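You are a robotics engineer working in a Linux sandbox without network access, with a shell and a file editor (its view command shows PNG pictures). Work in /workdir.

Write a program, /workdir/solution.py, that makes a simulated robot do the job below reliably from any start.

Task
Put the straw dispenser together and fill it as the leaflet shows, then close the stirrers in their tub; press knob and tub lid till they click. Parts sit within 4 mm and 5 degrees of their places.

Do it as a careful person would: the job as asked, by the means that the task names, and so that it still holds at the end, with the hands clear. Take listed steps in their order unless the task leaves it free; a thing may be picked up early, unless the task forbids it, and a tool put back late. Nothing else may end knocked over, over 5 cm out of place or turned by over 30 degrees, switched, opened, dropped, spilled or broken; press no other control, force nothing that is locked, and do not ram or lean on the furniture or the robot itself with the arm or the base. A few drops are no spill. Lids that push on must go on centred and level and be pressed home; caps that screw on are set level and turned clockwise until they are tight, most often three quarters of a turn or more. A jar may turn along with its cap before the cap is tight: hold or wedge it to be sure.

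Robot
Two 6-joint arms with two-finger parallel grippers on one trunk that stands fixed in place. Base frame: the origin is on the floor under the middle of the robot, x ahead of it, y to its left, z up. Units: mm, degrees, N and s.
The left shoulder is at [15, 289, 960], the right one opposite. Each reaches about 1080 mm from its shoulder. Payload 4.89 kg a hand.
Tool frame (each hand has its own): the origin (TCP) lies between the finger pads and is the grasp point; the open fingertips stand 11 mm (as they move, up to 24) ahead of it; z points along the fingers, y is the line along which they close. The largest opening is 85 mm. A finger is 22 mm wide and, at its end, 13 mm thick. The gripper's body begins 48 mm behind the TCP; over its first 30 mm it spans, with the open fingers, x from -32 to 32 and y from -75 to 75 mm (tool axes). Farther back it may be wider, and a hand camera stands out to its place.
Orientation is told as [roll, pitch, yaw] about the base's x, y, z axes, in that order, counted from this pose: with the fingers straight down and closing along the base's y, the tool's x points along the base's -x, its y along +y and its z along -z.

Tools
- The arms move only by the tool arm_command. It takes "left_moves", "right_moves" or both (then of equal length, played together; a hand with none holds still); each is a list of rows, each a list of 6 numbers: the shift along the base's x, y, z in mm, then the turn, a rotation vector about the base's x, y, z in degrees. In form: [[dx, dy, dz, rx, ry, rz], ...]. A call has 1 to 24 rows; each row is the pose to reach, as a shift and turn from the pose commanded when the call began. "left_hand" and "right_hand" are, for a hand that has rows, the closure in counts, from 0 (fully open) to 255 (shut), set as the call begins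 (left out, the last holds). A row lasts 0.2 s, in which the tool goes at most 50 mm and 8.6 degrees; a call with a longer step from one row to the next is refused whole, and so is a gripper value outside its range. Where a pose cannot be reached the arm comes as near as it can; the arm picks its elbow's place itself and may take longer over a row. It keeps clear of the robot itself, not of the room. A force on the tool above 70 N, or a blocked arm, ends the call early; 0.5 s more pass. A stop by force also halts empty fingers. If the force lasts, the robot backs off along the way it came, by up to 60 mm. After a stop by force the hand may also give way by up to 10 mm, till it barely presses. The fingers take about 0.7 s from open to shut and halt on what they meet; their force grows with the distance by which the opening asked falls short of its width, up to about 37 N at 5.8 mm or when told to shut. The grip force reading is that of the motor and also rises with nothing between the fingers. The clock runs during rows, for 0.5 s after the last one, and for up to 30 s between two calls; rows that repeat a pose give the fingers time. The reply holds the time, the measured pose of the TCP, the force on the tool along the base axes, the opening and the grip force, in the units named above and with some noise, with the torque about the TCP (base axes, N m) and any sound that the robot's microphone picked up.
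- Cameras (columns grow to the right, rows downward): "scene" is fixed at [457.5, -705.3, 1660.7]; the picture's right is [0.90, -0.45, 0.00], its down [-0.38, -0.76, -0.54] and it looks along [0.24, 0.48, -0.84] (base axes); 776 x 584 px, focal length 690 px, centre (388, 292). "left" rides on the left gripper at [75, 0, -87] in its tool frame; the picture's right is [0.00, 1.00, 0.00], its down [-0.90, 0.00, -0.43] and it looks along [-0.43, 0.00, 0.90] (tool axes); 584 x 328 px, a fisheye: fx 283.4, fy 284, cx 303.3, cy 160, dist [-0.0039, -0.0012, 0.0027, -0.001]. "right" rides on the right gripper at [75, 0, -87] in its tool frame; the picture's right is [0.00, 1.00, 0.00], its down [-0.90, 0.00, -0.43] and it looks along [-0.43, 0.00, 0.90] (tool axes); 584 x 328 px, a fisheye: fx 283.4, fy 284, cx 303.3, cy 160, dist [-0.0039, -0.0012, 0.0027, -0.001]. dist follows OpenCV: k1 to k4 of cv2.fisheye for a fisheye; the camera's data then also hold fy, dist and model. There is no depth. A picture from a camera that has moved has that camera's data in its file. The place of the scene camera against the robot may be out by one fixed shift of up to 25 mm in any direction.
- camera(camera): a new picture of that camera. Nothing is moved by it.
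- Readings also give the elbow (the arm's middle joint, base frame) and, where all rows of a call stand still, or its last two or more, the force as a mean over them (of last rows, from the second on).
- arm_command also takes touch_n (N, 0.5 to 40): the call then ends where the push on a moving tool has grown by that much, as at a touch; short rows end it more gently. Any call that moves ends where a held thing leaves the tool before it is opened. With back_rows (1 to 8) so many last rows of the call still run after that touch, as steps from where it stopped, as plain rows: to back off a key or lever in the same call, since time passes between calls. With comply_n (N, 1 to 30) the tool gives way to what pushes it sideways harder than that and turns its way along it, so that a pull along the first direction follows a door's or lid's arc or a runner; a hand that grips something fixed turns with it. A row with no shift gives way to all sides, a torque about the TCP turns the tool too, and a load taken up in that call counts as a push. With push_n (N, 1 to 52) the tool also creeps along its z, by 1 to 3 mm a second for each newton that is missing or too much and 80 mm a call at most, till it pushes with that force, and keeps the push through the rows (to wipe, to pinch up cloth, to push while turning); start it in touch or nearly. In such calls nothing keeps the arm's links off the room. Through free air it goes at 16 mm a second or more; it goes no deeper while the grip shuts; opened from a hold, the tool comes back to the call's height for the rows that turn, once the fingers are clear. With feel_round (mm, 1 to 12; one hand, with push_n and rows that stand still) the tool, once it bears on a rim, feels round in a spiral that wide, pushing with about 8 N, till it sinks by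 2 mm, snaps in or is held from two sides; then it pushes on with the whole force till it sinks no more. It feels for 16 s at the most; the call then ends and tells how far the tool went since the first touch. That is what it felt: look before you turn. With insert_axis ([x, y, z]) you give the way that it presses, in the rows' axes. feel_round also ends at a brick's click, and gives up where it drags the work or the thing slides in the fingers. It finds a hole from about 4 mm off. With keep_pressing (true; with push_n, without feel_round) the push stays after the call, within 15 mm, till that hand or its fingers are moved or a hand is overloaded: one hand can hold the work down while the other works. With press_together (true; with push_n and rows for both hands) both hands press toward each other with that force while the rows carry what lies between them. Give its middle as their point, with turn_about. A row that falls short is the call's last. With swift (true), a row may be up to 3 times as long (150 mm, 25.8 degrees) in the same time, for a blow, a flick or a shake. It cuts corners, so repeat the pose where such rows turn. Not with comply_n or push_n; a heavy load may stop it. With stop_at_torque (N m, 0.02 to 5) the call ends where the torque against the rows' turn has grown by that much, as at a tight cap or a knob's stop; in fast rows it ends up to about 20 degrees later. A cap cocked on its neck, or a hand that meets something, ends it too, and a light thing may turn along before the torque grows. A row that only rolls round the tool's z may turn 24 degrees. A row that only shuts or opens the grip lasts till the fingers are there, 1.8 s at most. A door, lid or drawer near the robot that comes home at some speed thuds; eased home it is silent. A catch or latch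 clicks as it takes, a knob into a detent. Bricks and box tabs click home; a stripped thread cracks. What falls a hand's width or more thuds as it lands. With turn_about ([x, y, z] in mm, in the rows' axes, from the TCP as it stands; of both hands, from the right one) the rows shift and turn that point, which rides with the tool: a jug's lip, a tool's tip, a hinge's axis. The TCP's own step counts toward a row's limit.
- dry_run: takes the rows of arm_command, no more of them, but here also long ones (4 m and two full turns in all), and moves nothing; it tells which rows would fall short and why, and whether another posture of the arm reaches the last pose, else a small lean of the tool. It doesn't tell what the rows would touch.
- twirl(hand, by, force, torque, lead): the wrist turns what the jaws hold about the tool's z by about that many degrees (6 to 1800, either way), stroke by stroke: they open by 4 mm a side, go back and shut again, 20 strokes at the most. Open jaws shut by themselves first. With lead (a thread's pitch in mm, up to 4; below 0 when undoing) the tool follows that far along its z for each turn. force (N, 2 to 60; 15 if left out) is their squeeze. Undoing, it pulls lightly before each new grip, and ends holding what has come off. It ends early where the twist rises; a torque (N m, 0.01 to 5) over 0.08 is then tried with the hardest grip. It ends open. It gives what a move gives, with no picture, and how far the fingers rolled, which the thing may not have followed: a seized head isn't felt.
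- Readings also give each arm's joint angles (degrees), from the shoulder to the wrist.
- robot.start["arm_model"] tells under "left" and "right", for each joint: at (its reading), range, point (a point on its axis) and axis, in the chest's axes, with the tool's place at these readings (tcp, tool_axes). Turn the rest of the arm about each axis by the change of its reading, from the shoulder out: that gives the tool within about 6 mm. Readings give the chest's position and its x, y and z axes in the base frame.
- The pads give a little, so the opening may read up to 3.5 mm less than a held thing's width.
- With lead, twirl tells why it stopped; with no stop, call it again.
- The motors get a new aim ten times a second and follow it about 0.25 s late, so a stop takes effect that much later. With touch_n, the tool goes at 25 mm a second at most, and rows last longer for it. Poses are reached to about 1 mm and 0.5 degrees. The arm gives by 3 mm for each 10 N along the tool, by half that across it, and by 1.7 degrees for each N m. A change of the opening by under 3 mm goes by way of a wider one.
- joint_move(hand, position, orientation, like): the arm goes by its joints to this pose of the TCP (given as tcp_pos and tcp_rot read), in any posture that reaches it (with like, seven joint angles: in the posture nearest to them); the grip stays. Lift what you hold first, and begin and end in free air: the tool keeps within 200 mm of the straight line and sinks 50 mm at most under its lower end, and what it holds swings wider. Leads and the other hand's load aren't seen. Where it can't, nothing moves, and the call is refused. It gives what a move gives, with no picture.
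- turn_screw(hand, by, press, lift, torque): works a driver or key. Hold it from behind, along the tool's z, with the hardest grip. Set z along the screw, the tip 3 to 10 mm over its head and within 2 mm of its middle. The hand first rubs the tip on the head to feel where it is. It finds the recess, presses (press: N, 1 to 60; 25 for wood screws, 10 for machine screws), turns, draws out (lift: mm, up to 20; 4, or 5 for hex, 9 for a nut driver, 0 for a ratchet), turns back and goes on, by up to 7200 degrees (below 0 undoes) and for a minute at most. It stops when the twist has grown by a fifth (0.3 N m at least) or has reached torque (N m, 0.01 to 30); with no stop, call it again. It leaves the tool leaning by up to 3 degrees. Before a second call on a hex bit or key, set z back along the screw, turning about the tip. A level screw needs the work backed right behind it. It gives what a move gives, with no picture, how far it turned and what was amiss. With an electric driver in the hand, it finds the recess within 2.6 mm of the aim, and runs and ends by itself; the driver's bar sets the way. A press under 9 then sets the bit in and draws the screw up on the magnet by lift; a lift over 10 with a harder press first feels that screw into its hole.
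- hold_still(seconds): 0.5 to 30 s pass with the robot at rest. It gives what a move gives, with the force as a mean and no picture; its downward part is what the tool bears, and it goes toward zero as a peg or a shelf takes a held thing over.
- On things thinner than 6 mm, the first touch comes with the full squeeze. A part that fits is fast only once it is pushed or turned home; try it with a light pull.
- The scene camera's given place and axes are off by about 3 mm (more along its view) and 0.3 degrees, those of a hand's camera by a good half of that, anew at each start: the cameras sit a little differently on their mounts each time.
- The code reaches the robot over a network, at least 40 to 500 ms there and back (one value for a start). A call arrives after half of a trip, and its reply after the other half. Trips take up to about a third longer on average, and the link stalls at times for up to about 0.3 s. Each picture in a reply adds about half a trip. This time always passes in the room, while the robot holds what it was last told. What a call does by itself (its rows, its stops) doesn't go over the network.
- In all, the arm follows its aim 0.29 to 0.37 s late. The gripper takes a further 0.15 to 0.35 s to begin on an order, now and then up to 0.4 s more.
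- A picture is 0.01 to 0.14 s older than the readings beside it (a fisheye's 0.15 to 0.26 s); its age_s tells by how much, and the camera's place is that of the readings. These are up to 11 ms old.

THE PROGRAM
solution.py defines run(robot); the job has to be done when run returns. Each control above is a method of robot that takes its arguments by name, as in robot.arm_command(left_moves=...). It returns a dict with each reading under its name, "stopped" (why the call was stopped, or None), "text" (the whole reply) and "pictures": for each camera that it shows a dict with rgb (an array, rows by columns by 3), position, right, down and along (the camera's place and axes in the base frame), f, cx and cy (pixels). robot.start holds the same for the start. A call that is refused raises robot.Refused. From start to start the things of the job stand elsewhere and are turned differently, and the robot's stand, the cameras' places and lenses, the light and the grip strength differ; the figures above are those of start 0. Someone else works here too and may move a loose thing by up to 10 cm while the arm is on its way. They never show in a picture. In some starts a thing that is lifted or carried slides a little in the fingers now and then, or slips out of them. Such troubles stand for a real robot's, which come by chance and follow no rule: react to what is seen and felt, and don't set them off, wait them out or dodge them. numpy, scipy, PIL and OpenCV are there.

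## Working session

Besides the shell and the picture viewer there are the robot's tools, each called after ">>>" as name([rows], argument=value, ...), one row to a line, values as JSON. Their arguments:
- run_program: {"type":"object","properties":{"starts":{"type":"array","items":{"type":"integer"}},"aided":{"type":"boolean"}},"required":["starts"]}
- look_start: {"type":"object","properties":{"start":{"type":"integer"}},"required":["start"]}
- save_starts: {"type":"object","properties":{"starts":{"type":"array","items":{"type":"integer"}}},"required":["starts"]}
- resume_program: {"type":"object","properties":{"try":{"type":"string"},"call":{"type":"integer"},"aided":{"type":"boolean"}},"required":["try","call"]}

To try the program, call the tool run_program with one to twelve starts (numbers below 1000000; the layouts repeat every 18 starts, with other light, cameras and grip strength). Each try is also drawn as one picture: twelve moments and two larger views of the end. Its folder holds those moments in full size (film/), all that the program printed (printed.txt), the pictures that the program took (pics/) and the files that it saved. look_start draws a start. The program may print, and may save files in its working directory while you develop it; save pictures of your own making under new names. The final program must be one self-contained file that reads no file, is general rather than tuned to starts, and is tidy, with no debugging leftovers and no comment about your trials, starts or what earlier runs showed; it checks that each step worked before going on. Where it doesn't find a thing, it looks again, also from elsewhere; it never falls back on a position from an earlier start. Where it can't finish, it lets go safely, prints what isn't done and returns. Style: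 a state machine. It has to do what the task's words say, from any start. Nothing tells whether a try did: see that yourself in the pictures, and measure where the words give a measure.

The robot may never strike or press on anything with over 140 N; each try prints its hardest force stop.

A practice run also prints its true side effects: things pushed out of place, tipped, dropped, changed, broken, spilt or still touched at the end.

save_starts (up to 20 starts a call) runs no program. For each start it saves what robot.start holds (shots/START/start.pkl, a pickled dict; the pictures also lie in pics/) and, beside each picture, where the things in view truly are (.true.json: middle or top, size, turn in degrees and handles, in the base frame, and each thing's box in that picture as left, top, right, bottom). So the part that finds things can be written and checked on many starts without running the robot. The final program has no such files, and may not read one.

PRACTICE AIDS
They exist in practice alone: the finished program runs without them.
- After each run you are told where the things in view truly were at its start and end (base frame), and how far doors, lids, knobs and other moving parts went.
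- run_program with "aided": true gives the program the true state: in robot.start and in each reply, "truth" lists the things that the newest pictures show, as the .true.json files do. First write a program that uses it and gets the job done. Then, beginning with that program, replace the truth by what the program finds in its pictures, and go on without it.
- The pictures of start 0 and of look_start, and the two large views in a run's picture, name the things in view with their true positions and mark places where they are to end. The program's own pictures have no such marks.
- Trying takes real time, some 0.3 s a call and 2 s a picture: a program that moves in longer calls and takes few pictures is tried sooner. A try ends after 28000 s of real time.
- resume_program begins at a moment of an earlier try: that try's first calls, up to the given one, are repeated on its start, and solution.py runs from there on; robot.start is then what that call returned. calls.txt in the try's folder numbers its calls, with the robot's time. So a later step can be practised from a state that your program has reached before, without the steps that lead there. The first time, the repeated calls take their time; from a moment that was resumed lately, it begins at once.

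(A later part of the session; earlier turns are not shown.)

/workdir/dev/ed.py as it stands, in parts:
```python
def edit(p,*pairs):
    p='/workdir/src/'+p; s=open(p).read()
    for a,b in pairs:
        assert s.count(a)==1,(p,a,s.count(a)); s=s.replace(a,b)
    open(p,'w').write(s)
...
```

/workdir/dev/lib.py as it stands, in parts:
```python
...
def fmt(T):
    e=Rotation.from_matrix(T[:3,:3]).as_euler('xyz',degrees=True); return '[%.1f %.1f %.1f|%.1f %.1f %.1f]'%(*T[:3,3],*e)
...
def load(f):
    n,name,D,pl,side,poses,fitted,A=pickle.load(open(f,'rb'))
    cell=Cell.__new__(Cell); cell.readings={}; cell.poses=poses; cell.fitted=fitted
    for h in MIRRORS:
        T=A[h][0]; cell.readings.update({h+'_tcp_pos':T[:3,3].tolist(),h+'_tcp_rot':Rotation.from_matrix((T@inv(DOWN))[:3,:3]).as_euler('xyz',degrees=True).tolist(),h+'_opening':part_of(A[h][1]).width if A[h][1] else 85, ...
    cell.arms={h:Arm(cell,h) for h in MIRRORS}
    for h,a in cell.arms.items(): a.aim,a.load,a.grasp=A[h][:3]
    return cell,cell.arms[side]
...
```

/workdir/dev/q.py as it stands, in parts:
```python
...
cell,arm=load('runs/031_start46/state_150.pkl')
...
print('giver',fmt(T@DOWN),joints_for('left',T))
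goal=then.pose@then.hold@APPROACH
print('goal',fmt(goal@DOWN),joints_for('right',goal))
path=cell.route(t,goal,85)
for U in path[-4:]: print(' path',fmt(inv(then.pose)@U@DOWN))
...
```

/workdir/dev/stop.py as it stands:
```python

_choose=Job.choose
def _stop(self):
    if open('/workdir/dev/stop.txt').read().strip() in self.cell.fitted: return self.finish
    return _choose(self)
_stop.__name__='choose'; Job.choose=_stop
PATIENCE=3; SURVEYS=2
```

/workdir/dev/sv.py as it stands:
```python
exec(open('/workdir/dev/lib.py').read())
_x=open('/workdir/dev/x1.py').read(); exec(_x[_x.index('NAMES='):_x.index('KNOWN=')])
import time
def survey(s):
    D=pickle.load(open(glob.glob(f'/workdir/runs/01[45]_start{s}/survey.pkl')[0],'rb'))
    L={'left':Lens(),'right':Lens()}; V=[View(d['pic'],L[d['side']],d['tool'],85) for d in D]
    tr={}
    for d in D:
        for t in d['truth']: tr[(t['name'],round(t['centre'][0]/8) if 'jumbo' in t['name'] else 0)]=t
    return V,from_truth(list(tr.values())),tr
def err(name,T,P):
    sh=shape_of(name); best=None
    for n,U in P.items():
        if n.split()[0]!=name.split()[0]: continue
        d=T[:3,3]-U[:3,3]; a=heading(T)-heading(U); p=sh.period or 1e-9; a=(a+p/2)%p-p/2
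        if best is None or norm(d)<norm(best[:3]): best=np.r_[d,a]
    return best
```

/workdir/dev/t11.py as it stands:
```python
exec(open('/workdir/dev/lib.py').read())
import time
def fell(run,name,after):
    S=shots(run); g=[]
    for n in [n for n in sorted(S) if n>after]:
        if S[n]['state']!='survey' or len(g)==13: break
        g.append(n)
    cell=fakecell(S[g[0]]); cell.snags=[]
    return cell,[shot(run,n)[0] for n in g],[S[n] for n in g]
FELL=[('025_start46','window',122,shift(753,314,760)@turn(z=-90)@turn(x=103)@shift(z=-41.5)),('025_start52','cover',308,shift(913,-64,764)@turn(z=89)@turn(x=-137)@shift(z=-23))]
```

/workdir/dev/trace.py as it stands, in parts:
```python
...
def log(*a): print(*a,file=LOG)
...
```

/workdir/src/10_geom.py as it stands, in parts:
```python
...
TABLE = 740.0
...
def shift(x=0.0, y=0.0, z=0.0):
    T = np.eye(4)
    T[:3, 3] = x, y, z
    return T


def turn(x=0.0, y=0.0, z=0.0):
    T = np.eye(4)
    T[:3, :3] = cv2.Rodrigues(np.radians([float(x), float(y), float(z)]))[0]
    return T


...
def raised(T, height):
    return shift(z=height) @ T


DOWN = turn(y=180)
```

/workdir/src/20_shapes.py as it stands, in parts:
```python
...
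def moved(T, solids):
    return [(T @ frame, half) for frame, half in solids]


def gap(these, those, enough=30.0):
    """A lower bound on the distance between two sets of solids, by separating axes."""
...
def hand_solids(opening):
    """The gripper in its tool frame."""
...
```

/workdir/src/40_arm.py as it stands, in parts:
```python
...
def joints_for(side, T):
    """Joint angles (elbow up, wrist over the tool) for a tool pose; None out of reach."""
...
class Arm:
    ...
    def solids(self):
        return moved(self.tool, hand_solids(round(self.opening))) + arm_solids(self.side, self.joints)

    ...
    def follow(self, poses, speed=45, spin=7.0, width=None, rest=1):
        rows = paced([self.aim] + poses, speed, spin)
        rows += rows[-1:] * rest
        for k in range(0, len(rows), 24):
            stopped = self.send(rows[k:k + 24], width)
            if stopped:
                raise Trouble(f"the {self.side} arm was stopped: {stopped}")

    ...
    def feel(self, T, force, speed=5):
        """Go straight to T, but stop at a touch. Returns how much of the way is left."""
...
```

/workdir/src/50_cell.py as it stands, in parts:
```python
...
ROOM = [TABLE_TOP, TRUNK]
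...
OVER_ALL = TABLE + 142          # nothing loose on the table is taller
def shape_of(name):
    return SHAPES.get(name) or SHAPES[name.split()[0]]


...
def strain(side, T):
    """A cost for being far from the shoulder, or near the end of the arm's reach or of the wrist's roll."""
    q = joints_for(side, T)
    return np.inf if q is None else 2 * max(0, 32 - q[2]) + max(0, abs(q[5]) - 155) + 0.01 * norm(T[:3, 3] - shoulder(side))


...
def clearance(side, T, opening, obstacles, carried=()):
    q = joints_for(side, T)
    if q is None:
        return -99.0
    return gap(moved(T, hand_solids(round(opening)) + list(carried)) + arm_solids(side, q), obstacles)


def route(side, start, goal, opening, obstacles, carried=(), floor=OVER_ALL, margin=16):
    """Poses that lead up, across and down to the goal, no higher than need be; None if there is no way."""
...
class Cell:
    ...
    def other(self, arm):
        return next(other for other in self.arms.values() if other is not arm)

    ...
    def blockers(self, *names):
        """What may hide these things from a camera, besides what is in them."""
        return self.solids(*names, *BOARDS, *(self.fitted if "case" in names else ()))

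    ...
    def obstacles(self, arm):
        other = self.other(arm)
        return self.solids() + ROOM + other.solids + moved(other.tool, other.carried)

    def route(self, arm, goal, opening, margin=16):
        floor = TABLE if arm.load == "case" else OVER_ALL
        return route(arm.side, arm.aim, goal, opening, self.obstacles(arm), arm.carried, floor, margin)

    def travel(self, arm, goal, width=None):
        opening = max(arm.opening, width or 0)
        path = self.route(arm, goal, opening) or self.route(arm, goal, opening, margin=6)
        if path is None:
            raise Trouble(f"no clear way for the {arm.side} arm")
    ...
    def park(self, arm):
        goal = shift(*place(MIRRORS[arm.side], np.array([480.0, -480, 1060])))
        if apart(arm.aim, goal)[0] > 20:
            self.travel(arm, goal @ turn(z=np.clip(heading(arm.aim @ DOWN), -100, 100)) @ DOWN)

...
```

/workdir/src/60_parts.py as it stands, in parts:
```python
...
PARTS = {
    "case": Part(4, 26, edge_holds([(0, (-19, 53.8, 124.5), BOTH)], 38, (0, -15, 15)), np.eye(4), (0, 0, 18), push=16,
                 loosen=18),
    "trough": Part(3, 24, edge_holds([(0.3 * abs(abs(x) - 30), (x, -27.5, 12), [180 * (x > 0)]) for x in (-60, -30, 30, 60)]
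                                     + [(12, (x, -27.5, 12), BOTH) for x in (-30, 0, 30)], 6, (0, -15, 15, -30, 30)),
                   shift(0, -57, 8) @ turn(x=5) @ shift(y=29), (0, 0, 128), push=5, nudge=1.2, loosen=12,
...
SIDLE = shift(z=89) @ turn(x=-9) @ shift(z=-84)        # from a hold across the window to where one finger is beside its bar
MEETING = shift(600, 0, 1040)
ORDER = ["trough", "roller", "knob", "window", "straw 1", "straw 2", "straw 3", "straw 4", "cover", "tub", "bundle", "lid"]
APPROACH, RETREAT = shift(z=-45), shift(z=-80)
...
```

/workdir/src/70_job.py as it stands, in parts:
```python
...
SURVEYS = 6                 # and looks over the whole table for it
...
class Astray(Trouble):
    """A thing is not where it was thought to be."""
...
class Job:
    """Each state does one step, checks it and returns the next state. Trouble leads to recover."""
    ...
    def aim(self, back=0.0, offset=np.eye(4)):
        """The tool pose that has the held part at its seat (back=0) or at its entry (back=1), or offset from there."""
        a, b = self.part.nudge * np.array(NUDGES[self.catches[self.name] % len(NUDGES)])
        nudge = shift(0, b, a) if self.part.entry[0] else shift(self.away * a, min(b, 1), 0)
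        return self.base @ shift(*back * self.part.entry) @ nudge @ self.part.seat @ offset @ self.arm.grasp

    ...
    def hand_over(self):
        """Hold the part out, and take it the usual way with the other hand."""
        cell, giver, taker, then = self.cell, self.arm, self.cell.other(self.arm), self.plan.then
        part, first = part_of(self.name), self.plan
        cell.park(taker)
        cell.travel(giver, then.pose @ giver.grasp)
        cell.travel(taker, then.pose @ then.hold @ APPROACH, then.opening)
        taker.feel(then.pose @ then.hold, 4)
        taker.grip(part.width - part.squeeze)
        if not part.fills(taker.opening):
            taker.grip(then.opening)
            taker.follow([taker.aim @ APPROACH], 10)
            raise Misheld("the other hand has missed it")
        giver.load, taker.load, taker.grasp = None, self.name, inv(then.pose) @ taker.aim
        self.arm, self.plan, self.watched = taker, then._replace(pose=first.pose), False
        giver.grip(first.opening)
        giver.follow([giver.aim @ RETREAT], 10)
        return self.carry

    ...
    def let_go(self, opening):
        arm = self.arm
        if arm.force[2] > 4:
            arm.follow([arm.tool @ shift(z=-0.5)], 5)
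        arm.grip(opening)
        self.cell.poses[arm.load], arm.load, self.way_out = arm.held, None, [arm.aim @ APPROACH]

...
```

```bash
cd /workdir; cat > /tmp/e.py <<'E'
exec(open('/workdir/dev/ed.py').read())
edit('50_cell.py',('''    def route(self, arm, goal, opening, margin=16):
        floor = TABLE if arm.load == "case" else OVER_ALL
        return route(arm.side, arm.aim, goal, opening, self.obstacles(arm), arm.carried, floor, margin)

    def travel(self, arm, goal, width=None):
        opening = max(arm.opening, width or 0)
        path = self.route(arm, goal, opening) or self.route(arm, goal, opening, margin=6)
''','''    def route(self, arm, goal, width=None, margin=16):
        """A way that is clear both for the fingers as they are and as they will be."""
        floor = TABLE if arm.load == "case" else OVER_ALL
        extra = hand_solids(round(arm.opening))[:10] if width and abs(width - arm.opening) > 2 else []
        return route(arm.side, arm.aim, goal, width or arm.opening, self.obstacles(arm), arm.carried + extra, floor, margin)

    def travel(self, arm, goal, width=None):
        path = self.route(arm, goal, width) or self.route(arm, goal, width, margin=6)
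'''))
edit('70_job.py',('''        cell.travel(taker, then.pose @ then.hold @ APPROACH, then.opening)
        taker.feel(then.pose @ then.hold, 4)
''','''        cell.travel(taker, then.pose @ then.hold @ RETREAT, then.opening)
        taker.feel(then.pose @ then.hold, 4)
'''),('''            taker.follow([taker.aim @ APPROACH], 10)
''','''            taker.follow([taker.aim @ RETREAT], 10)
'''))
edit('60_parts.py',('MEETING = shift(600, 0, 1040)','MEETING = shift(640, 0, 1030)'))
E
python3 /tmp/e.py; sed -i 's/path=cell.route(t,goal,85)/path=cell.route(t,goal,26)/; s/then.hold@APPROACH/then.hold@RETREAT/' dev/q.py; python3 dev/q.py | cut -c1-150 | tail -14; cat dev/build.sh; head -30 dev/mock.py
```

```text
15 [646.6 -193.6 1094.4|-66.6 -16.8 93.2] [-197.2 -49.4 77.4|23.3 23.6 -18.2] hand 30 window 30 arm 30
16 [627.8 -164.4 1100.0|-72.9 -13.5 99.2] [-163.1 -57.1 81.0|19.8 17.7 -14.9] hand 30 window 30 arm 30
17 [602.9 -137.4 1106.4|-79.0 -9.7 104.5] [-128.3 -66.3 90.7|15.7 12.2 -11.4] hand 30 window 30 arm 30
18 [572.7 -112.9 1113.2|-85.1 -5.7 109.0] [-93.5 -76.8 106.4|10.9 7.4 -7.7] hand 30 window 30 arm 30
19 [537.4 -91.5 1120.4|-91.1 -1.3 112.8] [-59.5 -88.2 127.8|5.5 3.2 -3.7] hand 30 window 30 arm 30
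20 [501.3 -75.5 1122.7|-96.6 2.8 115.5] [-29.6 -94.8 153.0|0.0 -0.0 -0.0] hand 30 window 30 arm 30
21 [501.3 -75.5 1074.9|-96.6 2.8 115.5] [-27.3 -47.4 158.5|0.0 -0.0 -0.0] hand 30 window 30 arm 30
22 [501.3 -75.5 1043.1|-96.6 2.8 115.5] [-25.8 -15.8 162.1|0.0 -0.0 -0.0] hand 30 window 30 arm 30
23 [501.3 -75.5 1027.2|-96.6 2.8 115.5] [-25.0 0.0 163.9|-0.0 -0.0 -0.0] hand 30 window 30 arm 30
30.0 30.0
room 30.0 30.0 30.0
things 30.0 30.0 30.0
other 30.0 30.0 30.0
carried 30.0 17.586075871750843 30.0
#!/bin/bash
# build.sh [extra files]: src/* plus extras -> solution.py
cd /workdir; cat src/*.py "$@" > solution.py; python3 -m py_compile solution.py && wc -l solution.py
# kinematic mock: python3 dev/mock.py START [fault ...]; vision answers come from the mock's world
import sys,os,glob,pickle,time
_start=int(sys.argv[1]); FAULTS=sys.argv[2:]
exec(open('/workdir/dev/sv.py').read())
os.makedirs(f'/tmp/mock{_start}',exist_ok=True); os.chdir(f'/tmp/mock{_start}')
_V,WORLD,_tr=survey(18+_start%18); WORLD={k:v for k,v in WORLD.items()}
WORLD.setdefault('leaflet',shift(1022,-1 if _start%18==1 else -69,740))
_D=pickle.load(open(glob.glob(f'/workdir/runs/01[45]_start{18+_start%18}/survey.pkl')[0],'rb')); _pic=_D[0]['pic']
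_S0=pickle.load(open(f'/workdir/shots/{_start%18}/start.pkl','rb'))
_rng=np.random.default_rng(_start); FULL='full' in FAULTS
def _kind(shape): return next(k.split()[0] for k,v in SHAPES.items() if v.outline is shape.outline)
def _same(shape): return [T for n,T in WORLD.items() if n.split()[0]==_kind(shape)]
def _like(shape,T,guess):
    tw=[T@turn(z=a) for a in np.arange(0,360,shape.period or 2)]
    if _kind(shape)=='bundle': tw+=[U@shift(z=114)@turn(y=180) for U in tw]
    if _kind(shape) in('straw','roller','knob'): tw=[U@turn(x=a) for U in tw for a in range(0,360,5)]
    return min(tw,key=lambda U:apart(U,guess)[1])
_refine,_scatter,_findr=refine,scatter,find; _seen=set()
def _once(key): r=key not in _seen; _seen.add(key); return r or FULL
def refine(shape,guess,views,play,*a,**k):
    if _once((sys._getframe(2).f_code.co_name,sys._getframe(1).f_code.co_name)): _refine(shape,guess,views,play,*a,**{**k,'calibrate':False})
    T=_like(shape,min(_same(shape),key=lambda U:apart(U,guess)[0]),guess); d=apart(T,guess)
    return Fit(T,90,100) if d[0]<(45 if _kind(shape)=='straw' else 12) and d[1]<15 else Fit(guess,10,100)
def scatter(shape,guess,*a,**k):
    if _once('scatter'): _scatter(shape,guess,*a,**k)
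    return guess
def evidence(*a): return 0
def find(shape,views,region,blockers=(),keep=4,yaws=None,hints=(),fallen=False):
    if _once(("find",fallen,bool(hints))): _findr(shape,views[:1],region,blockers,1,yaws,hints,fallen)
    c=np.array([region[0]+region[1],region[2]+region[3]])/2
```

```bash
cd /workdir; dev/build.sh dev/trace.py dev/stop.py; cat dev/resume.txt; (export OMP_NUM_THREADS=1; timeout 500 python3 dev/mock.py 10 slip:window:over 2>&1 | tail -5)
```

```text
1912 solution.py
/workdir/runs/030_start46/state_150.pkl
window, carry: the left arm was stopped: the held thing left the tool
The dispenser is put together and filled, and the stirrer tub is closed.
start 10 cpu 76 == finish end n344 t611 cpu77 unwatched 0
```

>>> resume_program(try="030_start46", call=150, aided=true)

```text
start 46: the program ran to its end; ended at 483 s after 42 calls; force stops 0; side effects: station tub on the floor; picture: runs/032_start46/film.png
truly, at the start (base frame, mm): dispenser case middle [738.0, -17.0, 802.0], turned -90.0 degrees; jumbo straw middle [791.0, -338.0, 767.0], turned -179.0 degrees; jumbo straw middle [760.0, -339.0, 767.0], turned -179.0 degrees; jumbo straw middle [729.0, -340.0, 767.0], turned -179.0 degrees; jumbo straw middle [698.0, -340.0, 767.0], turned -179.0 degrees; straw trough middle [988.0, -365.0, 754.0], turned 137.0 degrees; grooved roller middle [833.0, -337.0, 766.0], turned 1.0 degrees; dispenser window middle [792.0, 308.0, 790.0], turned -90.0 degrees; dispenser cover middle [947.0, 335.0, 769.0], turned 82.0 degrees; slim stirrer tub middle [726.0, 417.0, 807.0], turned -59.0 degrees; stirrer bundle middle [682.0, 308.0, 805.0], turned -90.0 degrees; roller knob middle [651.0, -341.0, 765.0], turned 1.0 degrees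; slim tub lid middle [602.0, 383.0, 751.0], turned -93.0 degrees; straw parts board middle [782.0, -338.0, 753.0], turned -89.0 degrees; tub parts board middle [777.0, 308.0, 755.0], turned -90.0 degrees
truly, at the end (base frame, mm): dispenser case middle [738.0, -17.0, 802.0], turned -90.0 degrees; jumbo straw middle [790.0, -338.0, 767.0], turned -179.0 degrees; jumbo straw middle [759.0, -339.0, 767.0], turned -179.0 degrees; jumbo straw middle [728.0, -340.0, 767.0], turned -179.0 degrees; jumbo straw middle [697.0, -340.0, 767.0], turned -179.0 degrees; straw trough middle [708.0, -62.0, 756.0], turned 90.0 degrees; grooved roller middle [738.0, -66.0, 784.0], turned 180.0 degrees; dispenser window middle [722.0, -60.0, 822.0], turned 90.0 degrees; dispenser cover middle [947.0, 335.0, 769.0], turned 82.0 degrees; slim stirrer tub middle [620.0, 379.0, 23.0], turned -5.0 degrees; stirrer bundle middle [682.0, 308.0, 805.0], turned -90.0 degrees; roller knob middle [738.0, -192.0, 785.0], turned 0.0 degrees; slim tub lid middle [602.0, 383.0, 751.0], turned -93.0 degrees
The dispenser is put together and filled, and the stirrer tub is closed.
```

```bash
cd /workdir; sed -n '/== hand_over/,/== check/p' runs/032_start46/trace.txt | cut -c1-200; echo /workdir/runs/025_start52/state_308.pkl > dev/resume.txt; echo cover > dev/stop.txt; ls runs/025_start52/state_30*
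```

```text
== hand_over window n164 t389 cpu8
  165 t394 l18 [-78.4 -61.6 294.4|-96.6 2.7 -154.2] F[ 0.1 -0.3 -1.2] M[4 3 0] o83.1 g39.5
  166 t400 r24 [16.0 -197.3 278.2|-96.5 2.6 -154.4] F[0.3 0.5 0.4] M[-1  0  0] o26.5 g0.0
  167 t405 r19T [-18.9 -125.5 286.4|-96.5 2.6 -154.4] F[ 0.3  0.1 -0.5] M[0 1 2] o26.5 g0.0
  168 t407 r3 [-18.6 -125.3 286.2|-97.0 2.8 -154.4] F[-1.1 -0.4  0.5] M[31  2  5] o6.0 g38.4
  169 t408 l3 [-96.1 -117.2 296.1|-6.8 2.8 -154.3] F[0.1 1.3 0.1] M[ 1  1 -1] o85.3 g0.1
  170 t411 l10 [-95.4 -126.7 375.3|-6.8 2.8 -154.3] F[ 0.1  0.5 -0.6] M[ 0 -3  0] o85.3 g0.0
== carry window n170 t411 cpu8
  171 t416 l15 [-540.2 -259.3 320.3|-0.2 -0.3 -169.8] F[-0.2 -0.1  0.2] M[-3 -1  1] o85.3 g0.0
  172 t422 r24 [-46.0 73.7 150.3|23.2 -31.5 74.3] F[0.4 0.5 0.4] M[-1 -1  3] o5.5 g38.6
  173 t427 r19 [0.5 -16.7 132.6|0.2 0.1 0.2] F[-0.6  0.1  1. ] M[-1  2 -1] o5.5 g38.4
== align window n173 t427 cpu9
  174 pic right  T-inhand [-2.7 -0.7 38.4] yaw 180 tilt 3
  175 t433 l23 [-94.4 -114.8 258.3|-0.1 -46.2 45.3] F[-0.3  0.1  0.3] M[ 7 -1  1] o85.3 g0.0
  176 pic left  T-inhand [-2.8 -0.6 38.4] yaw 180 tilt 3
    refine@case_views case x2 d[0.2 0.8 0.0|0.0 0.0 -0.0] share 0.75 merit 171
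  177 t439 r3 [1.0 -17.1 132.7|0.3 0.3 0.1] F[ 0.  -0.5  0. ] M[1 7 0] o5.5 g38.2
  178 t441 r3 [-0.1 -17.2 132.3|-0.0 -0.1 0.1] F[-0.5  0.2 -0.3] M[-2  2  0] o5.5 g37.6
    slid [-0.3 0.1 2.4|0.0 3.3 -0.3] watched True obs [-94.7 -115.6 258.4|-0.1 -46.2 45.4]
== thread window n178 t441 cpu13
  179 t443 r8 [-4.2 -18.2 127.3|-0.2 3.4 0.1] F[-0.1 -0.5  0.3] M[ 0  3 -1] o5.5 g38.1
  180 t447 r21T [1.1 -17.8 127.3|-0.2 3.7 0.1] F[-0.6 -0.8 -0.6] M[1 5 0] o5.5 g38.1 stopped in row 17 (right hand): the force on the tool changed by as much as was asked; the
  181 t449 r2 [0.3 -17.2 127.5|-0.0 3.3 0.2] F[ 0.6  1.  -0. ] M[2 4 0] o5.5 g38.0
  182 t452 r13T [-0.3 -17.3 113.4|0.1 0.1 0.3] F[-0.1 -0.6  0.8] M[1 2 0] o5.5 g38.3
== insert window n182 t452 cpu13
  183 t457 r18T [0.2 -17.0 39.4|0.2 0.1 0.3] F[-0.5 -1.7  6.8] M[-5  3  3] o6.0 g38.3
== release window n183 t457 cpu13
  184 t458 r2 [0.6 -17.3 39.9|0.1 0.1 0.3] F[-1.1  0.9  0.5] M[ 3 -1  1] o6.0 g37.8
  185 t460 r3 [0.5 -17.2 40.0|0.1 0.1 0.3] F[ 0.  -0.8 -0.2] M[-1  0 -1] o16.0 g0.0
  186 t463 r7 [-27.4 -17.7 171.5|0.1 -3.2 -0.1] F[ 1.1  0.5 -0.3] M[0 1 1] o16.0 g0.0
== check window n186 t463 cpu13
runs/025_start52/state_307.pkl
runs/025_start52/state_308.pkl
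```

>>> resume_program(try="025_start52", call=308, aided=true)

```text
start 52: the program ran to its end; ended at 780 s after 42 calls; force stops 0; side effects: none; picture: runs/033_start52/film.png
truly, at the start (base frame, mm): dispenser case middle [768.0, -48.0, 802.0], turned -178.0 degrees; jumbo straw middle [784.0, -345.0, 767.0], turned -180.0 degrees; jumbo straw middle [753.0, -345.0, 767.0], turned -180.0 degrees; jumbo straw middle [722.0, -345.0, 767.0], turned -180.0 degrees; jumbo straw middle [691.0, -345.0, 767.0], turned -180.0 degrees; straw trough middle [967.0, -301.0, 755.0], turned -15.0 degrees; grooved roller middle [826.0, -345.0, 766.0], turned 0.0 degrees; dispenser window middle [774.0, 287.0, 790.0], turned -90.0 degrees; dispenser cover middle [935.0, 335.0, 770.0], turned 48.0 degrees; slim stirrer tub middle [658.0, 414.0, 807.0], turned -80.0 degrees; stirrer bundle middle [664.0, 286.0, 805.0], turned -90.0 degrees; roller knob middle [644.0, -345.0, 765.0], turned 0.0 degrees; slim tub lid middle [707.0, 198.0, 754.0], turned 130.0 degrees; straw parts board middle [775.0, -345.0, 753.0], turned -90.0 degrees; tub parts board middle [759.0, 287.0, 755.0], turned -90.0 degrees
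truly, at the end (base frame, mm): dispenser case middle [645.0, -29.0, 802.0], turned -90.0 degrees; jumbo straw middle [635.0, -74.0, 801.0], turned -180.0 degrees; jumbo straw middle [659.0, -74.0, 800.0], turned 0.0 degrees; jumbo straw middle [649.0, -73.0, 794.0], turned 0.0 degrees; straw trough middle [615.0, -73.0, 756.0], turned -90.0 degrees; grooved roller middle [646.0, -79.0, 784.0], turned -180.0 degrees; dispenser window middle [628.0, -73.0, 822.0], turned -90.0 degrees; dispenser cover middle [661.0, -73.0, 877.0], turned 90.0 degrees; slim stirrer tub middle [658.0, 414.0, 807.0], turned -80.0 degrees; stirrer bundle middle [664.0, 286.0, 805.0], turned -90.0 degrees; roller knob middle [646.0, -205.0, 785.0], turned 0.0 degrees; slim tub lid middle [707.0, 198.0, 754.0], turned 130.0 degrees
cover, carry: the left arm was stopped: stopped in row 20 (left hand): the held thing left the tool; the commanded pose is now the measured one
Not done: cover, tub, bundle, lid
```

```bash
cd /workdir; cat runs/033_start52/trace.txt | cut -c1-260 | head -90
```

```text
== recover cover n308 t674 cpu1
== survey cover n308 t674 cpu1
  311 pic right  T-lying [23.1 20.8 24.3] yaw 182 tilt 4
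  313 pic right  T-lying [23.1 20.8 24.3] yaw 182 tilt 4
  315 pic right  T-lying [23.1 20.8 24.3] yaw 182 tilt 4
  317 pic right  T-lying [23.1 20.8 24.3] yaw 182 tilt 4
  319 pic right  T-lying [23.1 20.8 24.3] yaw 182 tilt 4
  322 pic left  T-lying [23.1 20.8 24.3] yaw 182 tilt 4
  324 pic left  T-lying [23.1 20.8 24.3] yaw 182 tilt 4
  326 pic left  T-lying [23.1 20.8 24.3] yaw 182 tilt 4
  328 pic left  T-lying [23.1 20.8 24.3] yaw 182 tilt 4
  330 pic left  T-lying [23.1 20.8 24.3] yaw 182 tilt 4
  332 pic left  T-lying [23.1 20.8 24.3] yaw 182 tilt 4
  334 pic left  T-lying [23.1 20.8 24.3] yaw 182 tilt 4
  336 pic left  T-lying [23.1 20.8 24.3] yaw 182 tilt 4
    find board 2 [775.5 -344.7 740.0|0.0 0.0 -0.0]0.90 [758.1 284.9 740.0|-0.0 0.0 0.5]0.71
    find case [646.0 -73.1 740.0|0.0 -0.0 -89.8]0.75 [795.7 -59.9 740.0|0.0 -0.0 -89.1]0.19
    find leaflet [962.7 -15.8 740.0|-0.0 -0.0 -0.7]0.89 [1110.3 -48.9 740.0|-0.0 -0.0 -0.8]0.61
    find cover [930.7 288.1 746.6|1.1 2.2 52.3]0.84 [644.0 271.6 741.6|2.7 -3.1 90.7]0.53
    find tub [657.5 412.5 747.6|0.2 -0.4 -0.0]0.93 [589.4 436.6 744.5|-1.5 0.2 -0.0]0.42
    find bundle [662.9 284.0 747.5|-0.1 0.0 -0.0]0.93 [733.4 455.9 747.5|-0.2 0.0 0.0]0.30
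    find lid [706.2 197.1 748.2|1.1 -0.5 -0.0]0.99 [594.5 426.0 740.9|-18.3 -4.8 0.6]0.56
== arrange cover n336 t719 cpu37
== choose cover n336 t719 cpu37
    plan left 29 [-0.0 -0.0 55.6|0.0 -0.0 90.0] 0  
== locate cover n336 t719 cpu38
  338 pic left  T-lying [ 2.  -0.2 23.5] yaw -0 tilt 4
  340 pic left  T-lying [ 2.  -0.2 23.5] yaw -0 tilt 4
    refine_either_way@locate cover x2 d[0.8 0.2 -1.8|-0.5 0.1 0.1] share 0.70 merit 121
    find cover [930.8 288.9 744.9|0.6 2.4 52.2]0.74
    plan left 26 [-0.0 -0.0 55.6|0.0 -0.0 90.0] 0  
== pick cover n340 t754 cpu39
  341 t758 l7 [-362.9 288.7 105.7|-2.2 0.5 52.3] F[0.1 0.4 0.5] M[ 2 -3 -1] o50.4 g0.0
  342 pic left  T-lying [ 1.1 -0.7 25.3] yaw -0 tilt 4
    refine@pick cover x1 d[0.1 1.2 -0.7|1.1 -0.1 0.2] share 0.66 merit 49
    refine@pick cover x3 d[0.1 -0.9 1.3|-0.3 0.0 -0.1] share 0.90 merit 282
  343 t760 l3 [-362.9 288.5 106.8|-2.2 0.5 52.3] F[-0.1  0.4 -0.3] M[1 1 1] o50.4 g0.1
  344 t761 l3 [-364.2 289.0 106.0|-2.4 0.9 52.0] F[ 0.1 -0.   0.2] M[-1 -2  2] o50.4 g0.1
  345 t763 l3 [-363.3 289.8 106.2|-2.4 0.9 52.0] F[-0.1 -0.1  0.2] M[ 1 -1  1] o50.4 g0.0
  346 t766 l12T [-362.1 289.2 61.9|-2.4 0.9 52.0] F[-0.4  0.2  0. ] M[-3  0  2] o50.4 g0.0
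  347 t768 l3 [-362.2 289.3 62.1|-2.4 0.9 52.0] F[-1.1  1.4  0.7] M[ 1 14 -2] o24.0 g34.2
  348 t770 l7 [-361.6 284.9 41.1|-0.9 -2.4 -38.0] F[ 0.   0.6 -2.6] M[ 2 -1  0] o24.0 g33.5
== carry cover n348 t770 cpu40
  349 t775 l20 [0.9 15.0 137.5|-0.3 0.1 -0.2] F[-0.4 -0.5  0.4] M[ 0 -1 -3] o12.4 g0.1 stopped in row 20 (left hand): the held thing left the tool; the commanded pose is now the
!! TROUBLE the left arm was stopped: stopped in row 20 (left hand): the held thing left the tool; the commanded pose is now the measured one
== give_up cover n349 t775 cpu40
  350 t780 l18 [-553.5 -164.5 319.4|-0.3 -0.1 89.8] F[-0.3  0.1 -0.9] M[1 1 0] o12.4 g0.0
```

```bash
cd /workdir; grep -n "FELL" -A3 dev/t11.py | head; ls runs/025_start52/ | tr '\n' ' '; grep -n "^==\|^!!\|T-lying" runs/025_start52/trace.txt | sed -n '/cover/,$p' | cut -c1-150 | awk '!/pic/ || NR%6==0' | head -70
```

```text
10:FELL=[('025_start46','window',122,shift(753,314,760)@turn(z=-90)@turn(x=103)@shift(z=-41.5)),('025_start52','cover',308,shift(913,-64,764)@turn(z=89)@turn(x=-137)@shift(z=-23))]
calls.txt film.png printed.txt shots.pkl solution.py state_103.pkl state_104.pkl state_117.pkl state_129.pkl state_139.pkl state_151.pkl state_166.pkl state_178.pkl state_189.pkl state_200.pkl state_211.pkl state_22.pkl state_222.pkl state_234.pkl state_245.pkl state_256.pkl state_268.pkl state_269.pkl state_28.pkl state_297.pkl state_307.pkl state_308.pkl state_336.pkl state_35.pkl state_364.pkl state_369.pkl state_398.pkl state_405.pkl state_406.pkl state_434.pkl state_439.pkl state_45.pkl state_56.pkl state_68.pkl state_82.pkl state_93.pkl trace.txt 153:== recover roller n103 t243 cpu77
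155:== carry roller n104 t246 cpu77
156:== align roller n104 t246 cpu77
165:== thread roller n108 t250 cpu78
170:== insert roller n112 t260 cpu78
172:== release roller n113 t263 cpu78
175:== check roller n115 t267 cpu78
182:== choose knob n117 t267 cpu80
184:== locate knob n117 t267 cpu80
190:== pick knob n122 t279 cpu81
200:== carry knob n129 t294 cpu81
202:== align knob n130 t298 cpu81
211:== insert knob n134 t306 cpu83
213:== release knob n135 t308 cpu83
216:== check knob n137 t312 cpu83
223:== choose window n139 t312 cpu85
225:== locate window n139 t312 cpu85
233:  146 pic left  T-lying [ 1.7 -0.5 44.3] yaw -180 tilt 0
241:== carry window n151 t339 cpu87
243:== align window n152 t343 cpu87
252:== thread window n156 t353 cpu89
257:== insert window n160 t365 cpu89
259:== release window n161 t369 cpu89
263:== check window n164 t374 cpu89
270:== choose straw 1 n166 t374 cpu91
272:== locate straw 1 n166 t374 cpu91
288:== carry straw 1 n178 t403 cpu93
290:== align straw 1 n179 t407 cpu93
300:== insert straw 1 n184 t416 cpu95
302:== release straw 1 n185 t418 cpu95
305:== check straw 1 n187 t422 cpu95
312:== choose straw 2 n189 t422 cpu97
314:== locate straw 2 n189 t422 cpu97
329:== carry straw 2 n200 t449 cpu99
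331:== align straw 2 n201 t453 cpu99
341:== insert straw 2 n206 t462 cpu101
343:== release straw 2 n207 t465 cpu101
346:== check straw 2 n209 t469 cpu101
353:== choose straw 3 n211 t469 cpu102
355:== locate straw 3 n211 t469 cpu102
370:== carry straw 3 n222 t495 cpu104
372:== align straw 3 n223 t499 cpu104
383:== insert straw 3 n229 t509 cpu106
385:== release straw 3 n230 t512 cpu106
388:== check straw 3 n232 t516 cpu106
395:== choose straw 4 n234 t516 cpu108
397:== locate straw 4 n234 t516 cpu108
412:== carry straw 4 n245 t542 cpu110
414:== align straw 4 n246 t546 cpu110
424:== insert straw 4 n251 t555 cpu112
426:== release straw 4 n252 t558 cpu112
429:== check straw 4 n254 t562 cpu112
436:== choose cover n256 t562 cpu113
438:== locate cover n256 t562 cpu113
440:  261 pic left  T-lying [ 2.6  2.4 25.8] yaw 0 tilt 3
454:== carry cover n268 t587 cpu114
456:!! TROUBLE the left arm was stopped: stopped in row 11 (left hand): the held thing left the tool; the commanded pose is now the measured one
457:== recover cover n269 t590 cpu114
458:== survey cover n269 t590 cpu114
464:  283 pic left  T-lying [ 9.4  8.  24.1] yaw 181 tilt 4
470:  295 pic left  T-lying [ 9.4  8.  24.1] yaw 181 tilt 4
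479:== arrange cover n297 t634 cpu135
480:== choose cover n297 t634 cpu135
482:== locate cover n297 t634 cpu135
484:  301 pic left  T-lying [ 2.   0.7 24.1] yaw -0 tilt 4
497:== carry cover n307 t671 cpu136
499:!! TROUBLE the left arm was stopped: stopped in row 19 (left hand): the held thing left the tool; the commanded pose is now the measured one
500:== recover cover n308 t675 cpu136
501:== survey cover n308 t675 cpu136
523:!! TROUBLE the bundle is not to be seen
```

```bash
cd /workdir; for r in runs/02[5-9]_* runs/01[89]_* runs/02[0-4]_*; do [ -f $r/printed.txt ] && grep -H "left the\|closed to\|slid" $r/printed.txt | sed 's#runs/##; s#/printed.txt##; s/the \(left\|right\) arm was stopped: //; s/; the commanded.*//' | cut -c1-120; done; grep -h "slid \[" runs/02[569]_*/trace.txt | wc -l
```

```text
025_start46:window, carry: stopped in row 9 (left hand): the held thing left the tool
025_start52:cover, carry: stopped in row 11 (left hand): the held thing left the tool
025_start52:cover, carry: stopped in row 19 (left hand): the held thing left the tool
025_start52:cover, survey: stopped in row 2 (left hand): the held thing left the tool
026_start58:trough, align: it has slid too far in the fingers
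026_start58:trough, align: it has slid too far in the fingers
026_start58:cover, carry: stopped in row 11 (left hand): the held thing left the tool
026_start60:bundle, carry: stopped in row 14 (left hand): the held thing left the tool
029_start62:trough, carry: stopped in row 11 (right hand): the held thing left the tool
029_start66:window, carry: stopped in row 1 (left hand): the held thing left the tool
029_start69:trough, pick: the fingers closed to 0.0 mm
029_start77:trough, carry: stopped in row 9 (right hand): the held thing left the tool
019_start31:window, carry: stopped in row 10 (left hand): the held thing left the tool
019_start31:cover, pick: stopped in row 6 (left hand): the held thing left the tool
022_start31:knob, pick: stopped in row 6 (right hand): the held thing left the tool
022_start39:knob, pick: stopped in row 6 (right hand): the held thing left the tool
366
```

```bash
cd /workdir; python3 - <<'E'
import glob,re,collections
import numpy as np
S=collections.defaultdict(list)
for f in sorted(glob.glob('runs/02[569]_*/trace.txt')):
    name=None
    for l in open(f):
        if l.startswith('== align'): name=l.split()[2]
        m=re.match(r'\s+slid \[(.*?)\|(.*?)\]',l)
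        if m:
            a=np.array((m[1]+' '+m[2]).split(),float)
            S[name].append((f[5:16],a))
for k,v in S.items():
    big=[(f,a) for f,a in v if np.abs(a[:3]).max()>2.6 or np.abs(a[3:]).max()>4]
    print(k,len(v),len(big))
    for f,a in big[:8]: print('    ',f,a)
E
```

```text
trough 33 12
     025_start38 [ 0.2 -0.4  3.3  0.6 -1.  -0.2]
     025_start48 [ 0.3  0.2 -3.3  1.3  0.5 -0.5]
     025_start49 [ 2.2  0.5 -2.9  1.2 -1.7 -0.1]
     025_start52 [-1.4 -0.7  1.6 -0.3  5.8  0.3]
     026_start54 [-1.1  0.6  3.1  0.   1.2 -0.9]
     026_start58 [ 6.7  0.9  0.5 -0.9  1.7 -0.5]
     026_start58 [ 4.1  0.6 -2.  -0.8  7.  -0.2]
     026_start59 [-1.1 -0.2 -4.7 -1.1  2.   0.2]
roller 31 1
     029_start69 [ 1.  -0.7 -3.9  0.1 -1.7 -0.6]
knob 44 0
window 36 6
     025_start49 [ 5.9  0.4  0.3  0.  -0.   0.2]
     026_start53 [-0.7 -0.4  4.2 -0.   4.4  0. ]
     026_start56 [-3.4 -0.6  3.3 -0.1  4.2 -0.2]
     026_start58 [-1.9  0.5  3.9  0.1  3.4 -0.1]
     029_start62 [-0.1 -0.4  4.3 -0.1  3.6 -0.1]
     029_start73 [ 0.   0.6  4.2 -0.   5.5  0.8]
straw 112 1
     025_start45 [ 3.6  0.8 -0.9 -0.1 -1.1 -0. ]
cover 26 8
     025_start38 [ 1.  -0.5 -3.2  0.1  0.7 -0.1]
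     025_start45 [ 0.2 -0.7  5.6 -1.  -1.3  0.3]
     026_start56 [ 1.4  0.8 -4.4  0.4  0.3  0.3]
     029_start61 [ 1.7 -0.1  5.5  0.1 -0.3  0.6]
     029_start62 [ 0.3 -0.9  4.5  0.6 -2.2  0.3]
     029_start64 [ 0.8  0.9  3.9 -0.1 -0.4 -0.1]
     029_start73 [ 2.2 -0.2 -4.9  0.3  1.6 -0.1]
     029_start74 [ 0.8  0.4 -2.8  1.4  0.6  1. ]
tub 26 2
     029_start65 [-2.8 -0.2  1.8 -0.2  0.3 -0. ]
     029_start66 [-1.9 -0.3 -5.7  0.1  0.2 -0. ]
bundle 26 1
     029_start64 [ 0.1  0.1  3.2 -0.1 -0.2  0. ]
lid 32 5
     029_start61 [ 2.3  0.1  3.5 -0.2 -1.9  0. ]
     029_start61 [ 2.8  0.6 -0.4 -0.2 -8.   0. ]
     029_start73 [ 0.9  0.2 -6.8  0.2 -5.5 -0. ]
     029_start73 [  3.5  -0.3  -4.7  -0.  -11.9   0. ]
     029_start74 [-0.7  1.4 -1.7  0.4  4.6  0. ]
```

```bash
cd /workdir; cat > dev/flip.py <<'E'

_carry=Job.carry; _flipped=[]
def _flip(self):
    if _flipped or self.name!='cover': return _carry(self)
    _flipped.append(1); arm,cell=self.arm,self.cell; cell.park(cell.other(arm))
    opts=[]
    for x,y,yaw,s in itertools.product((800,830,860),(-100,-60,0,40),range(0,360,15),(1,-1)):
        T=shift(x,y,TABLE+52)@turn(z=yaw)@turn(x=82*s); U=T@arm.grasp
        c=max(strain(arm.side,V) for V in (U,U@RETREAT))
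        if c<np.inf:
            r=min(clearance(arm.side,V,50,cell.solids()+ROOM) for V in (U,U@RETREAT)); q=gap(moved(T,shape_of('cover').solids),cell.blockers())
            if r>6 and q>25: opts.append((c-r,U))
    log('flip options',len(opts))
    U=min(opts,key=lambda o:o[0])[1]
    cell.travel(arm,raised(U,40)); arm.feel(raised(U,-6),3); self.let_go(60); arm.follow([arm.aim@RETREAT],10); self.way_out=[]
    raise Astray('laid on its back for the test')
_flip.__name__='carry'; Job.carry=_flip
PATIENCE=7; SURVEYS=4
E
dev/build.sh dev/trace.py dev/stop.py dev/flip.py
```

```text
1930 solution.py
```

>>> resume_program(try="025_start52", call=308, aided=true)

```text
start 52: the program crashed; ended at 764 s after 39 calls; force stops 0; side effects: station cover is still touched; picture: runs/034_start52/film.png
truly, at the start (base frame, mm): dispenser case middle [768.0, -48.0, 802.0], turned -178.0 degrees; jumbo straw middle [784.0, -345.0, 767.0], turned -180.0 degrees; jumbo straw middle [753.0, -345.0, 767.0], turned -180.0 degrees; jumbo straw middle [722.0, -345.0, 767.0], turned -180.0 degrees; jumbo straw middle [691.0, -345.0, 767.0], turned -180.0 degrees; straw trough middle [967.0, -301.0, 755.0], turned -15.0 degrees; grooved roller middle [826.0, -345.0, 766.0], turned 0.0 degrees; dispenser window middle [774.0, 287.0, 790.0], turned -90.0 degrees; dispenser cover middle [935.0, 335.0, 770.0], turned 48.0 degrees; slim stirrer tub middle [658.0, 414.0, 807.0], turned -80.0 degrees; stirrer bundle middle [664.0, 286.0, 805.0], turned -90.0 degrees; roller knob middle [644.0, -345.0, 765.0], turned 0.0 degrees; slim tub lid middle [707.0, 198.0, 754.0], turned 130.0 degrees; straw parts board middle [775.0, -345.0, 753.0], turned -90.0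 degrees; tub parts board middle [759.0, 287.0, 755.0], turned -90.0 degrees
truly, at the end (base frame, mm): dispenser case middle [645.0, -29.0, 802.0], turned -90.0 degrees; jumbo straw middle [635.0, -74.0, 801.0], turned -180.0 degrees; jumbo straw middle [667.0, -74.0, 805.0], turned -180.0 degrees; jumbo straw middle [659.0, -74.0, 800.0], turned 0.0 degrees; jumbo straw middle [649.0, -73.0, 794.0], turned 0.0 degrees; straw trough middle [615.0, -73.0, 756.0], turned -90.0 degrees; grooved roller middle [646.0, -79.0, 784.0], turned -180.0 degrees; dispenser window middle [628.0, -73.0, 822.0], turned -90.0 degrees; dispenser cover middle [933.0, 289.0, 805.0], turned 52.0 degrees; slim stirrer tub middle [658.0, 414.0, 807.0], turned -80.0 degrees; stirrer bundle middle [664.0, 286.0, 805.0], turned -90.0 degrees; roller knob middle [646.0, -205.0, 785.0], turned 0.0 degrees; slim tub lid middle [707.0, 198.0, 754.0], turned 130.0 degrees; tub parts board middle [759.0, 287.0, 755.0], turned -90.0 degrees; scrap tray middle [835.0, 560.0, 755.0], turned -90.0 degrees; dispenser leaflet middle [1057.0, -16.0, 873.0], turned -91.0 degrees
Traceback (most recent call last):
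  File "solution.py", line 1903, in run
    job.run()
    ~~~~~~~^^
  File "solution.py", line 1405, in run
    state = state()
  File "solution.py", line 1926, in _flip
    U=min(opts,key=lambda o:o[0])[1]
      ~~~^^^^^^^^^^^^^^^^^^^^^^^^
ValueError: min() iterable argument is empty
```

```bash
cd /workdir; ls runs/034_start52; cat > dev/q.py <<'E'
exec(open('/workdir/dev/lib.py').read())
f=sorted(glob.glob('runs/034_start52/state_*'),key=lambda f:int(f.split('_')[-1][:-4]))[-1]
cell,arm=load(f); print(f,arm.load)
if not arm.load: arm.grasp=PARTS['cover'].holds[0][1]; cell.poses.pop('cover')
print(fmt(arm.grasp@DOWN))
opts=[]
for x,y,yaw,s,roll in itertools.product((790,820,850),(-100,-60,-20,20),range(0,360,15),(1,-1),(82,78)):
    T=shift(x,y,TABLE+50)@turn(z=yaw)@turn(x=roll*s); U=T@arm.grasp
    c=max(strain(arm.side,V) for V in (U,U@APPROACH))
    if c<np.inf:
        r=min(clearance(arm.side,V,50,cell.solids()+ROOM) for V in (U,U@APPROACH)); q=gap(moved(T,shape_of('cover').solids),cell.blockers())
        opts.append((r,q,c,x,y,yaw,s,roll))
for o in sorted(opts,reverse=True)[:12]: print(np.array(o))
E
python3 dev/q.py
```

```text
calls.txt
film
film.png
pics
printed.txt
shots.pkl
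solution.py
state_308.pkl
state_336.pkl
trace.txt
runs/034_start52/state_336.pkl None
[-0.0 -0.0 55.6|0.0 -0.0 90.0]
[-51.03 -29.98   8.02 790.    20.   210.     1.    78.  ]
[-51.03 -29.98  14.18 790.    20.    30.    -1.    78.  ]
[ -51.2    25.99    8.77  790.   -100.    285.      1.     78.  ]
[ -51.2    25.99   15.61  790.   -100.    105.     -1.     78.  ]
[-51.54  26.15   8.53 790.   -60.   285.     1.    78.  ]
[-51.54  26.15  16.86 790.   -60.   105.    -1.    78.  ]
[-51.78  26.31   8.31 790.   -20.   285.     1.    78.  ]
[-51.78  26.31  18.07 790.   -20.   105.    -1.    78.  ]
[ -51.82    1.75    8.57  790.   -100.    240.      1.     78.  ]
[-51.82  30.     8.47 850.    20.   255.     1.    78.  ]
[-51.83  30.     8.21 820.    20.   255.     1.    78.  ]
[ -51.83   28.48    8.81  820.   -100.    240.      1.     78.  ]
```

```bash
cd /workdir; cat > dev/q.py <<'E'
exec(open('/workdir/dev/lib.py').read())
f=sorted(glob.glob('runs/034_start52/state_*'),key=lambda f:int(f.split('_')[-1][:-4]))[-1]
cell,arm=load(f); print(f,arm.load)
if not arm.load: arm.grasp=PARTS['cover'].holds[0][1]; cell.poses.pop('cover')
opts=[]
for x,y,yaw,s,roll,h in itertools.product(range(500,900,40),range(-140,200,40),range(0,360,15),(1,-1),(85,),(54,80,105)):
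    T=shift(x,y,TABLE+h)@turn(z=yaw)@turn(x=roll*s); U=T@arm.grasp
    c=max(strain(arm.side,V) for V in (U,U@APPROACH))
    if c<np.inf:
        q=gap(moved(shift(x,y,TABLE)@turn(z=yaw),shape_of('cover').solids),cell.blockers())
        if q>15:
            r=min(clearance(arm.side,V,50,cell.solids()+ROOM) for V in (U,U@APPROACH))
            if r>3: opts.append((h,r,q,c,x,y,yaw,s,roll))
for o in sorted(opts)[:14]: print(np.array(o))
E
python3 dev/q.py
```

```text
runs/034_start52/state_336.pkl None
[ 80.    17.41  30.    19.93 500.   180.   270.    -1.    85.  ]
[105.    17.39  30.    19.97 500.   180.   270.    -1.    85.  ]
```

```bash
cd /workdir; cat > dev/flip.py <<'E'

_carry=Job.carry; _flipped=[]
def _flip(self):
    if _flipped or self.name!='cover': return _carry(self)
    _flipped.append(1); arm,cell=self.arm,self.cell; cell.park(cell.other(arm))
    U=shift(510,180,TABLE+70)@turn(z=270)@turn(x=-85)@arm.grasp
    if joints_for(arm.side,U) is None: U=shift(510,180,TABLE+70)@turn(z=90)@turn(x=85)@arm.grasp
    cell.travel(arm,raised(U,40)); arm.feel(raised(U,-20),3); self.let_go(60); arm.follow([arm.aim@APPROACH],10); self.way_out=[]
    raise Astray('laid on its back for the test')
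_flip.__name__='carry'; Job.carry=_flip
PATIENCE=7; SURVEYS=4
E
dev/build.sh dev/trace.py dev/stop.py dev/flip.py; cat >> dev/q.py <<'E'
for h in (50,70,110):
    U=shift(510,180,TABLE+h)@turn(z=270)@turn(x=-85)@arm.grasp; print(fmt(U@DOWN),U[:3,2],joints_for(arm.side,U),clearance(arm.side,U,50,cell.solids()+ROOM),joints_for(arm.side,U@APPROACH))
E
sed -i 's/^for x,y,yaw,s,roll,h in itertools.product(range(500,900,40)/for x,y,yaw,s,roll,h in itertools.product(range(0)/' dev/q.py; python3 dev/q.py
```

```text
1923 solution.py
runs/034_start52/state_336.pkl None
[565.4 180.0 794.8|-0.0 85.0 -0.0] [-1.    0.   -0.09] [ 7.98 73.65 41.11 29.8  82.05  0.7 ] -10.402956075793453 [ 7.55 84.8  16.83 16.68 82.48  0.66]
[565.4 180.0 814.8|-0.0 85.0 -0.0] [-1.    0.   -0.09] [ 7.98 71.98 41.46 28.49 82.05  0.7 ] 9.517573899327552 [ 7.55 83.04 17.54 15.63 82.48  0.66]
[565.4 180.0 854.8|-0.0 85.0 -0.0] [-1.    0.   -0.09] [ 7.98 68.93 41.56 25.54 82.05  0.7 ] 17.394098503669902 [ 7.55 80.19 17.57 12.8  82.48  0.66]
```

```bash
cd /workdir; sed -i 's/arm.feel(raised(U,-20),3)/arm.feel(U,3)/' dev/flip.py; dev/build.sh dev/trace.py dev/stop.py dev/flip.py
```

```text
1923 solution.py
```

>>> resume_program(try="025_start52", call=308, aided=true)

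```text
start 52: the program ran to its end; ended at 973 s after 123 calls; force stops 0; side effects: station cover on the floor; picture: runs/035_start52/film.png
truly, at the start (base frame, mm): dispenser case middle [768.0, -48.0, 802.0], turned -178.0 degrees; jumbo straw middle [784.0, -345.0, 767.0], turned -180.0 degrees; jumbo straw middle [753.0, -345.0, 767.0], turned -180.0 degrees; jumbo straw middle [722.0, -345.0, 767.0], turned -180.0 degrees; jumbo straw middle [691.0, -345.0, 767.0], turned -180.0 degrees; straw trough middle [967.0, -301.0, 755.0], turned -15.0 degrees; grooved roller middle [826.0, -345.0, 766.0], turned 0.0 degrees; dispenser window middle [774.0, 287.0, 790.0], turned -90.0 degrees; dispenser cover middle [935.0, 335.0, 770.0], turned 48.0 degrees; slim stirrer tub middle [658.0, 414.0, 807.0], turned -80.0 degrees; stirrer bundle middle [664.0, 286.0, 805.0], turned -90.0 degrees; roller knob middle [644.0, -345.0, 765.0], turned 0.0 degrees; slim tub lid middle [707.0, 198.0, 754.0], turned 130.0 degrees; straw parts board middle [775.0, -345.0, 753.0], turned -90.0 degrees; tub parts board middle [759.0, 287.0, 755.0], turned -90.0 degrees
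truly, at the end (base frame, mm): dispenser case middle [645.0, -29.0, 802.0], turned -90.0 degrees; jumbo straw middle [635.0, -74.0, 801.0], turned -180.0 degrees; jumbo straw middle [667.0, -74.0, 805.0], turned -180.0 degrees; jumbo straw middle [659.0, -74.0, 800.0], turned 0.0 degrees; jumbo straw middle [649.0, -73.0, 794.0], turned 0.0 degrees; straw trough middle [615.0, -73.0, 756.0], turned -90.0 degrees; grooved roller middle [646.0, -79.0, 784.0], turned -180.0 degrees; dispenser window middle [628.0, -73.0, 822.0], turned -90.0 degrees; dispenser cover middle [541.0, 182.0, 23.0], turned 86.0 degrees; slim stirrer tub middle [658.0, 414.0, 807.0], turned -80.0 degrees; stirrer bundle middle [663.0, 287.0, 805.0], turned -88.0 degrees; roller knob middle [646.0, -205.0, 785.0], turned 0.0 degrees; slim tub lid middle [707.0, 198.0, 754.0], turned 130.0 degrees
cover, carry: laid on its back for the test
cover, pick: the fingers met something on the way down
cover, pick: the fingers met something on the way down
Not done: cover, tub, bundle, lid
```

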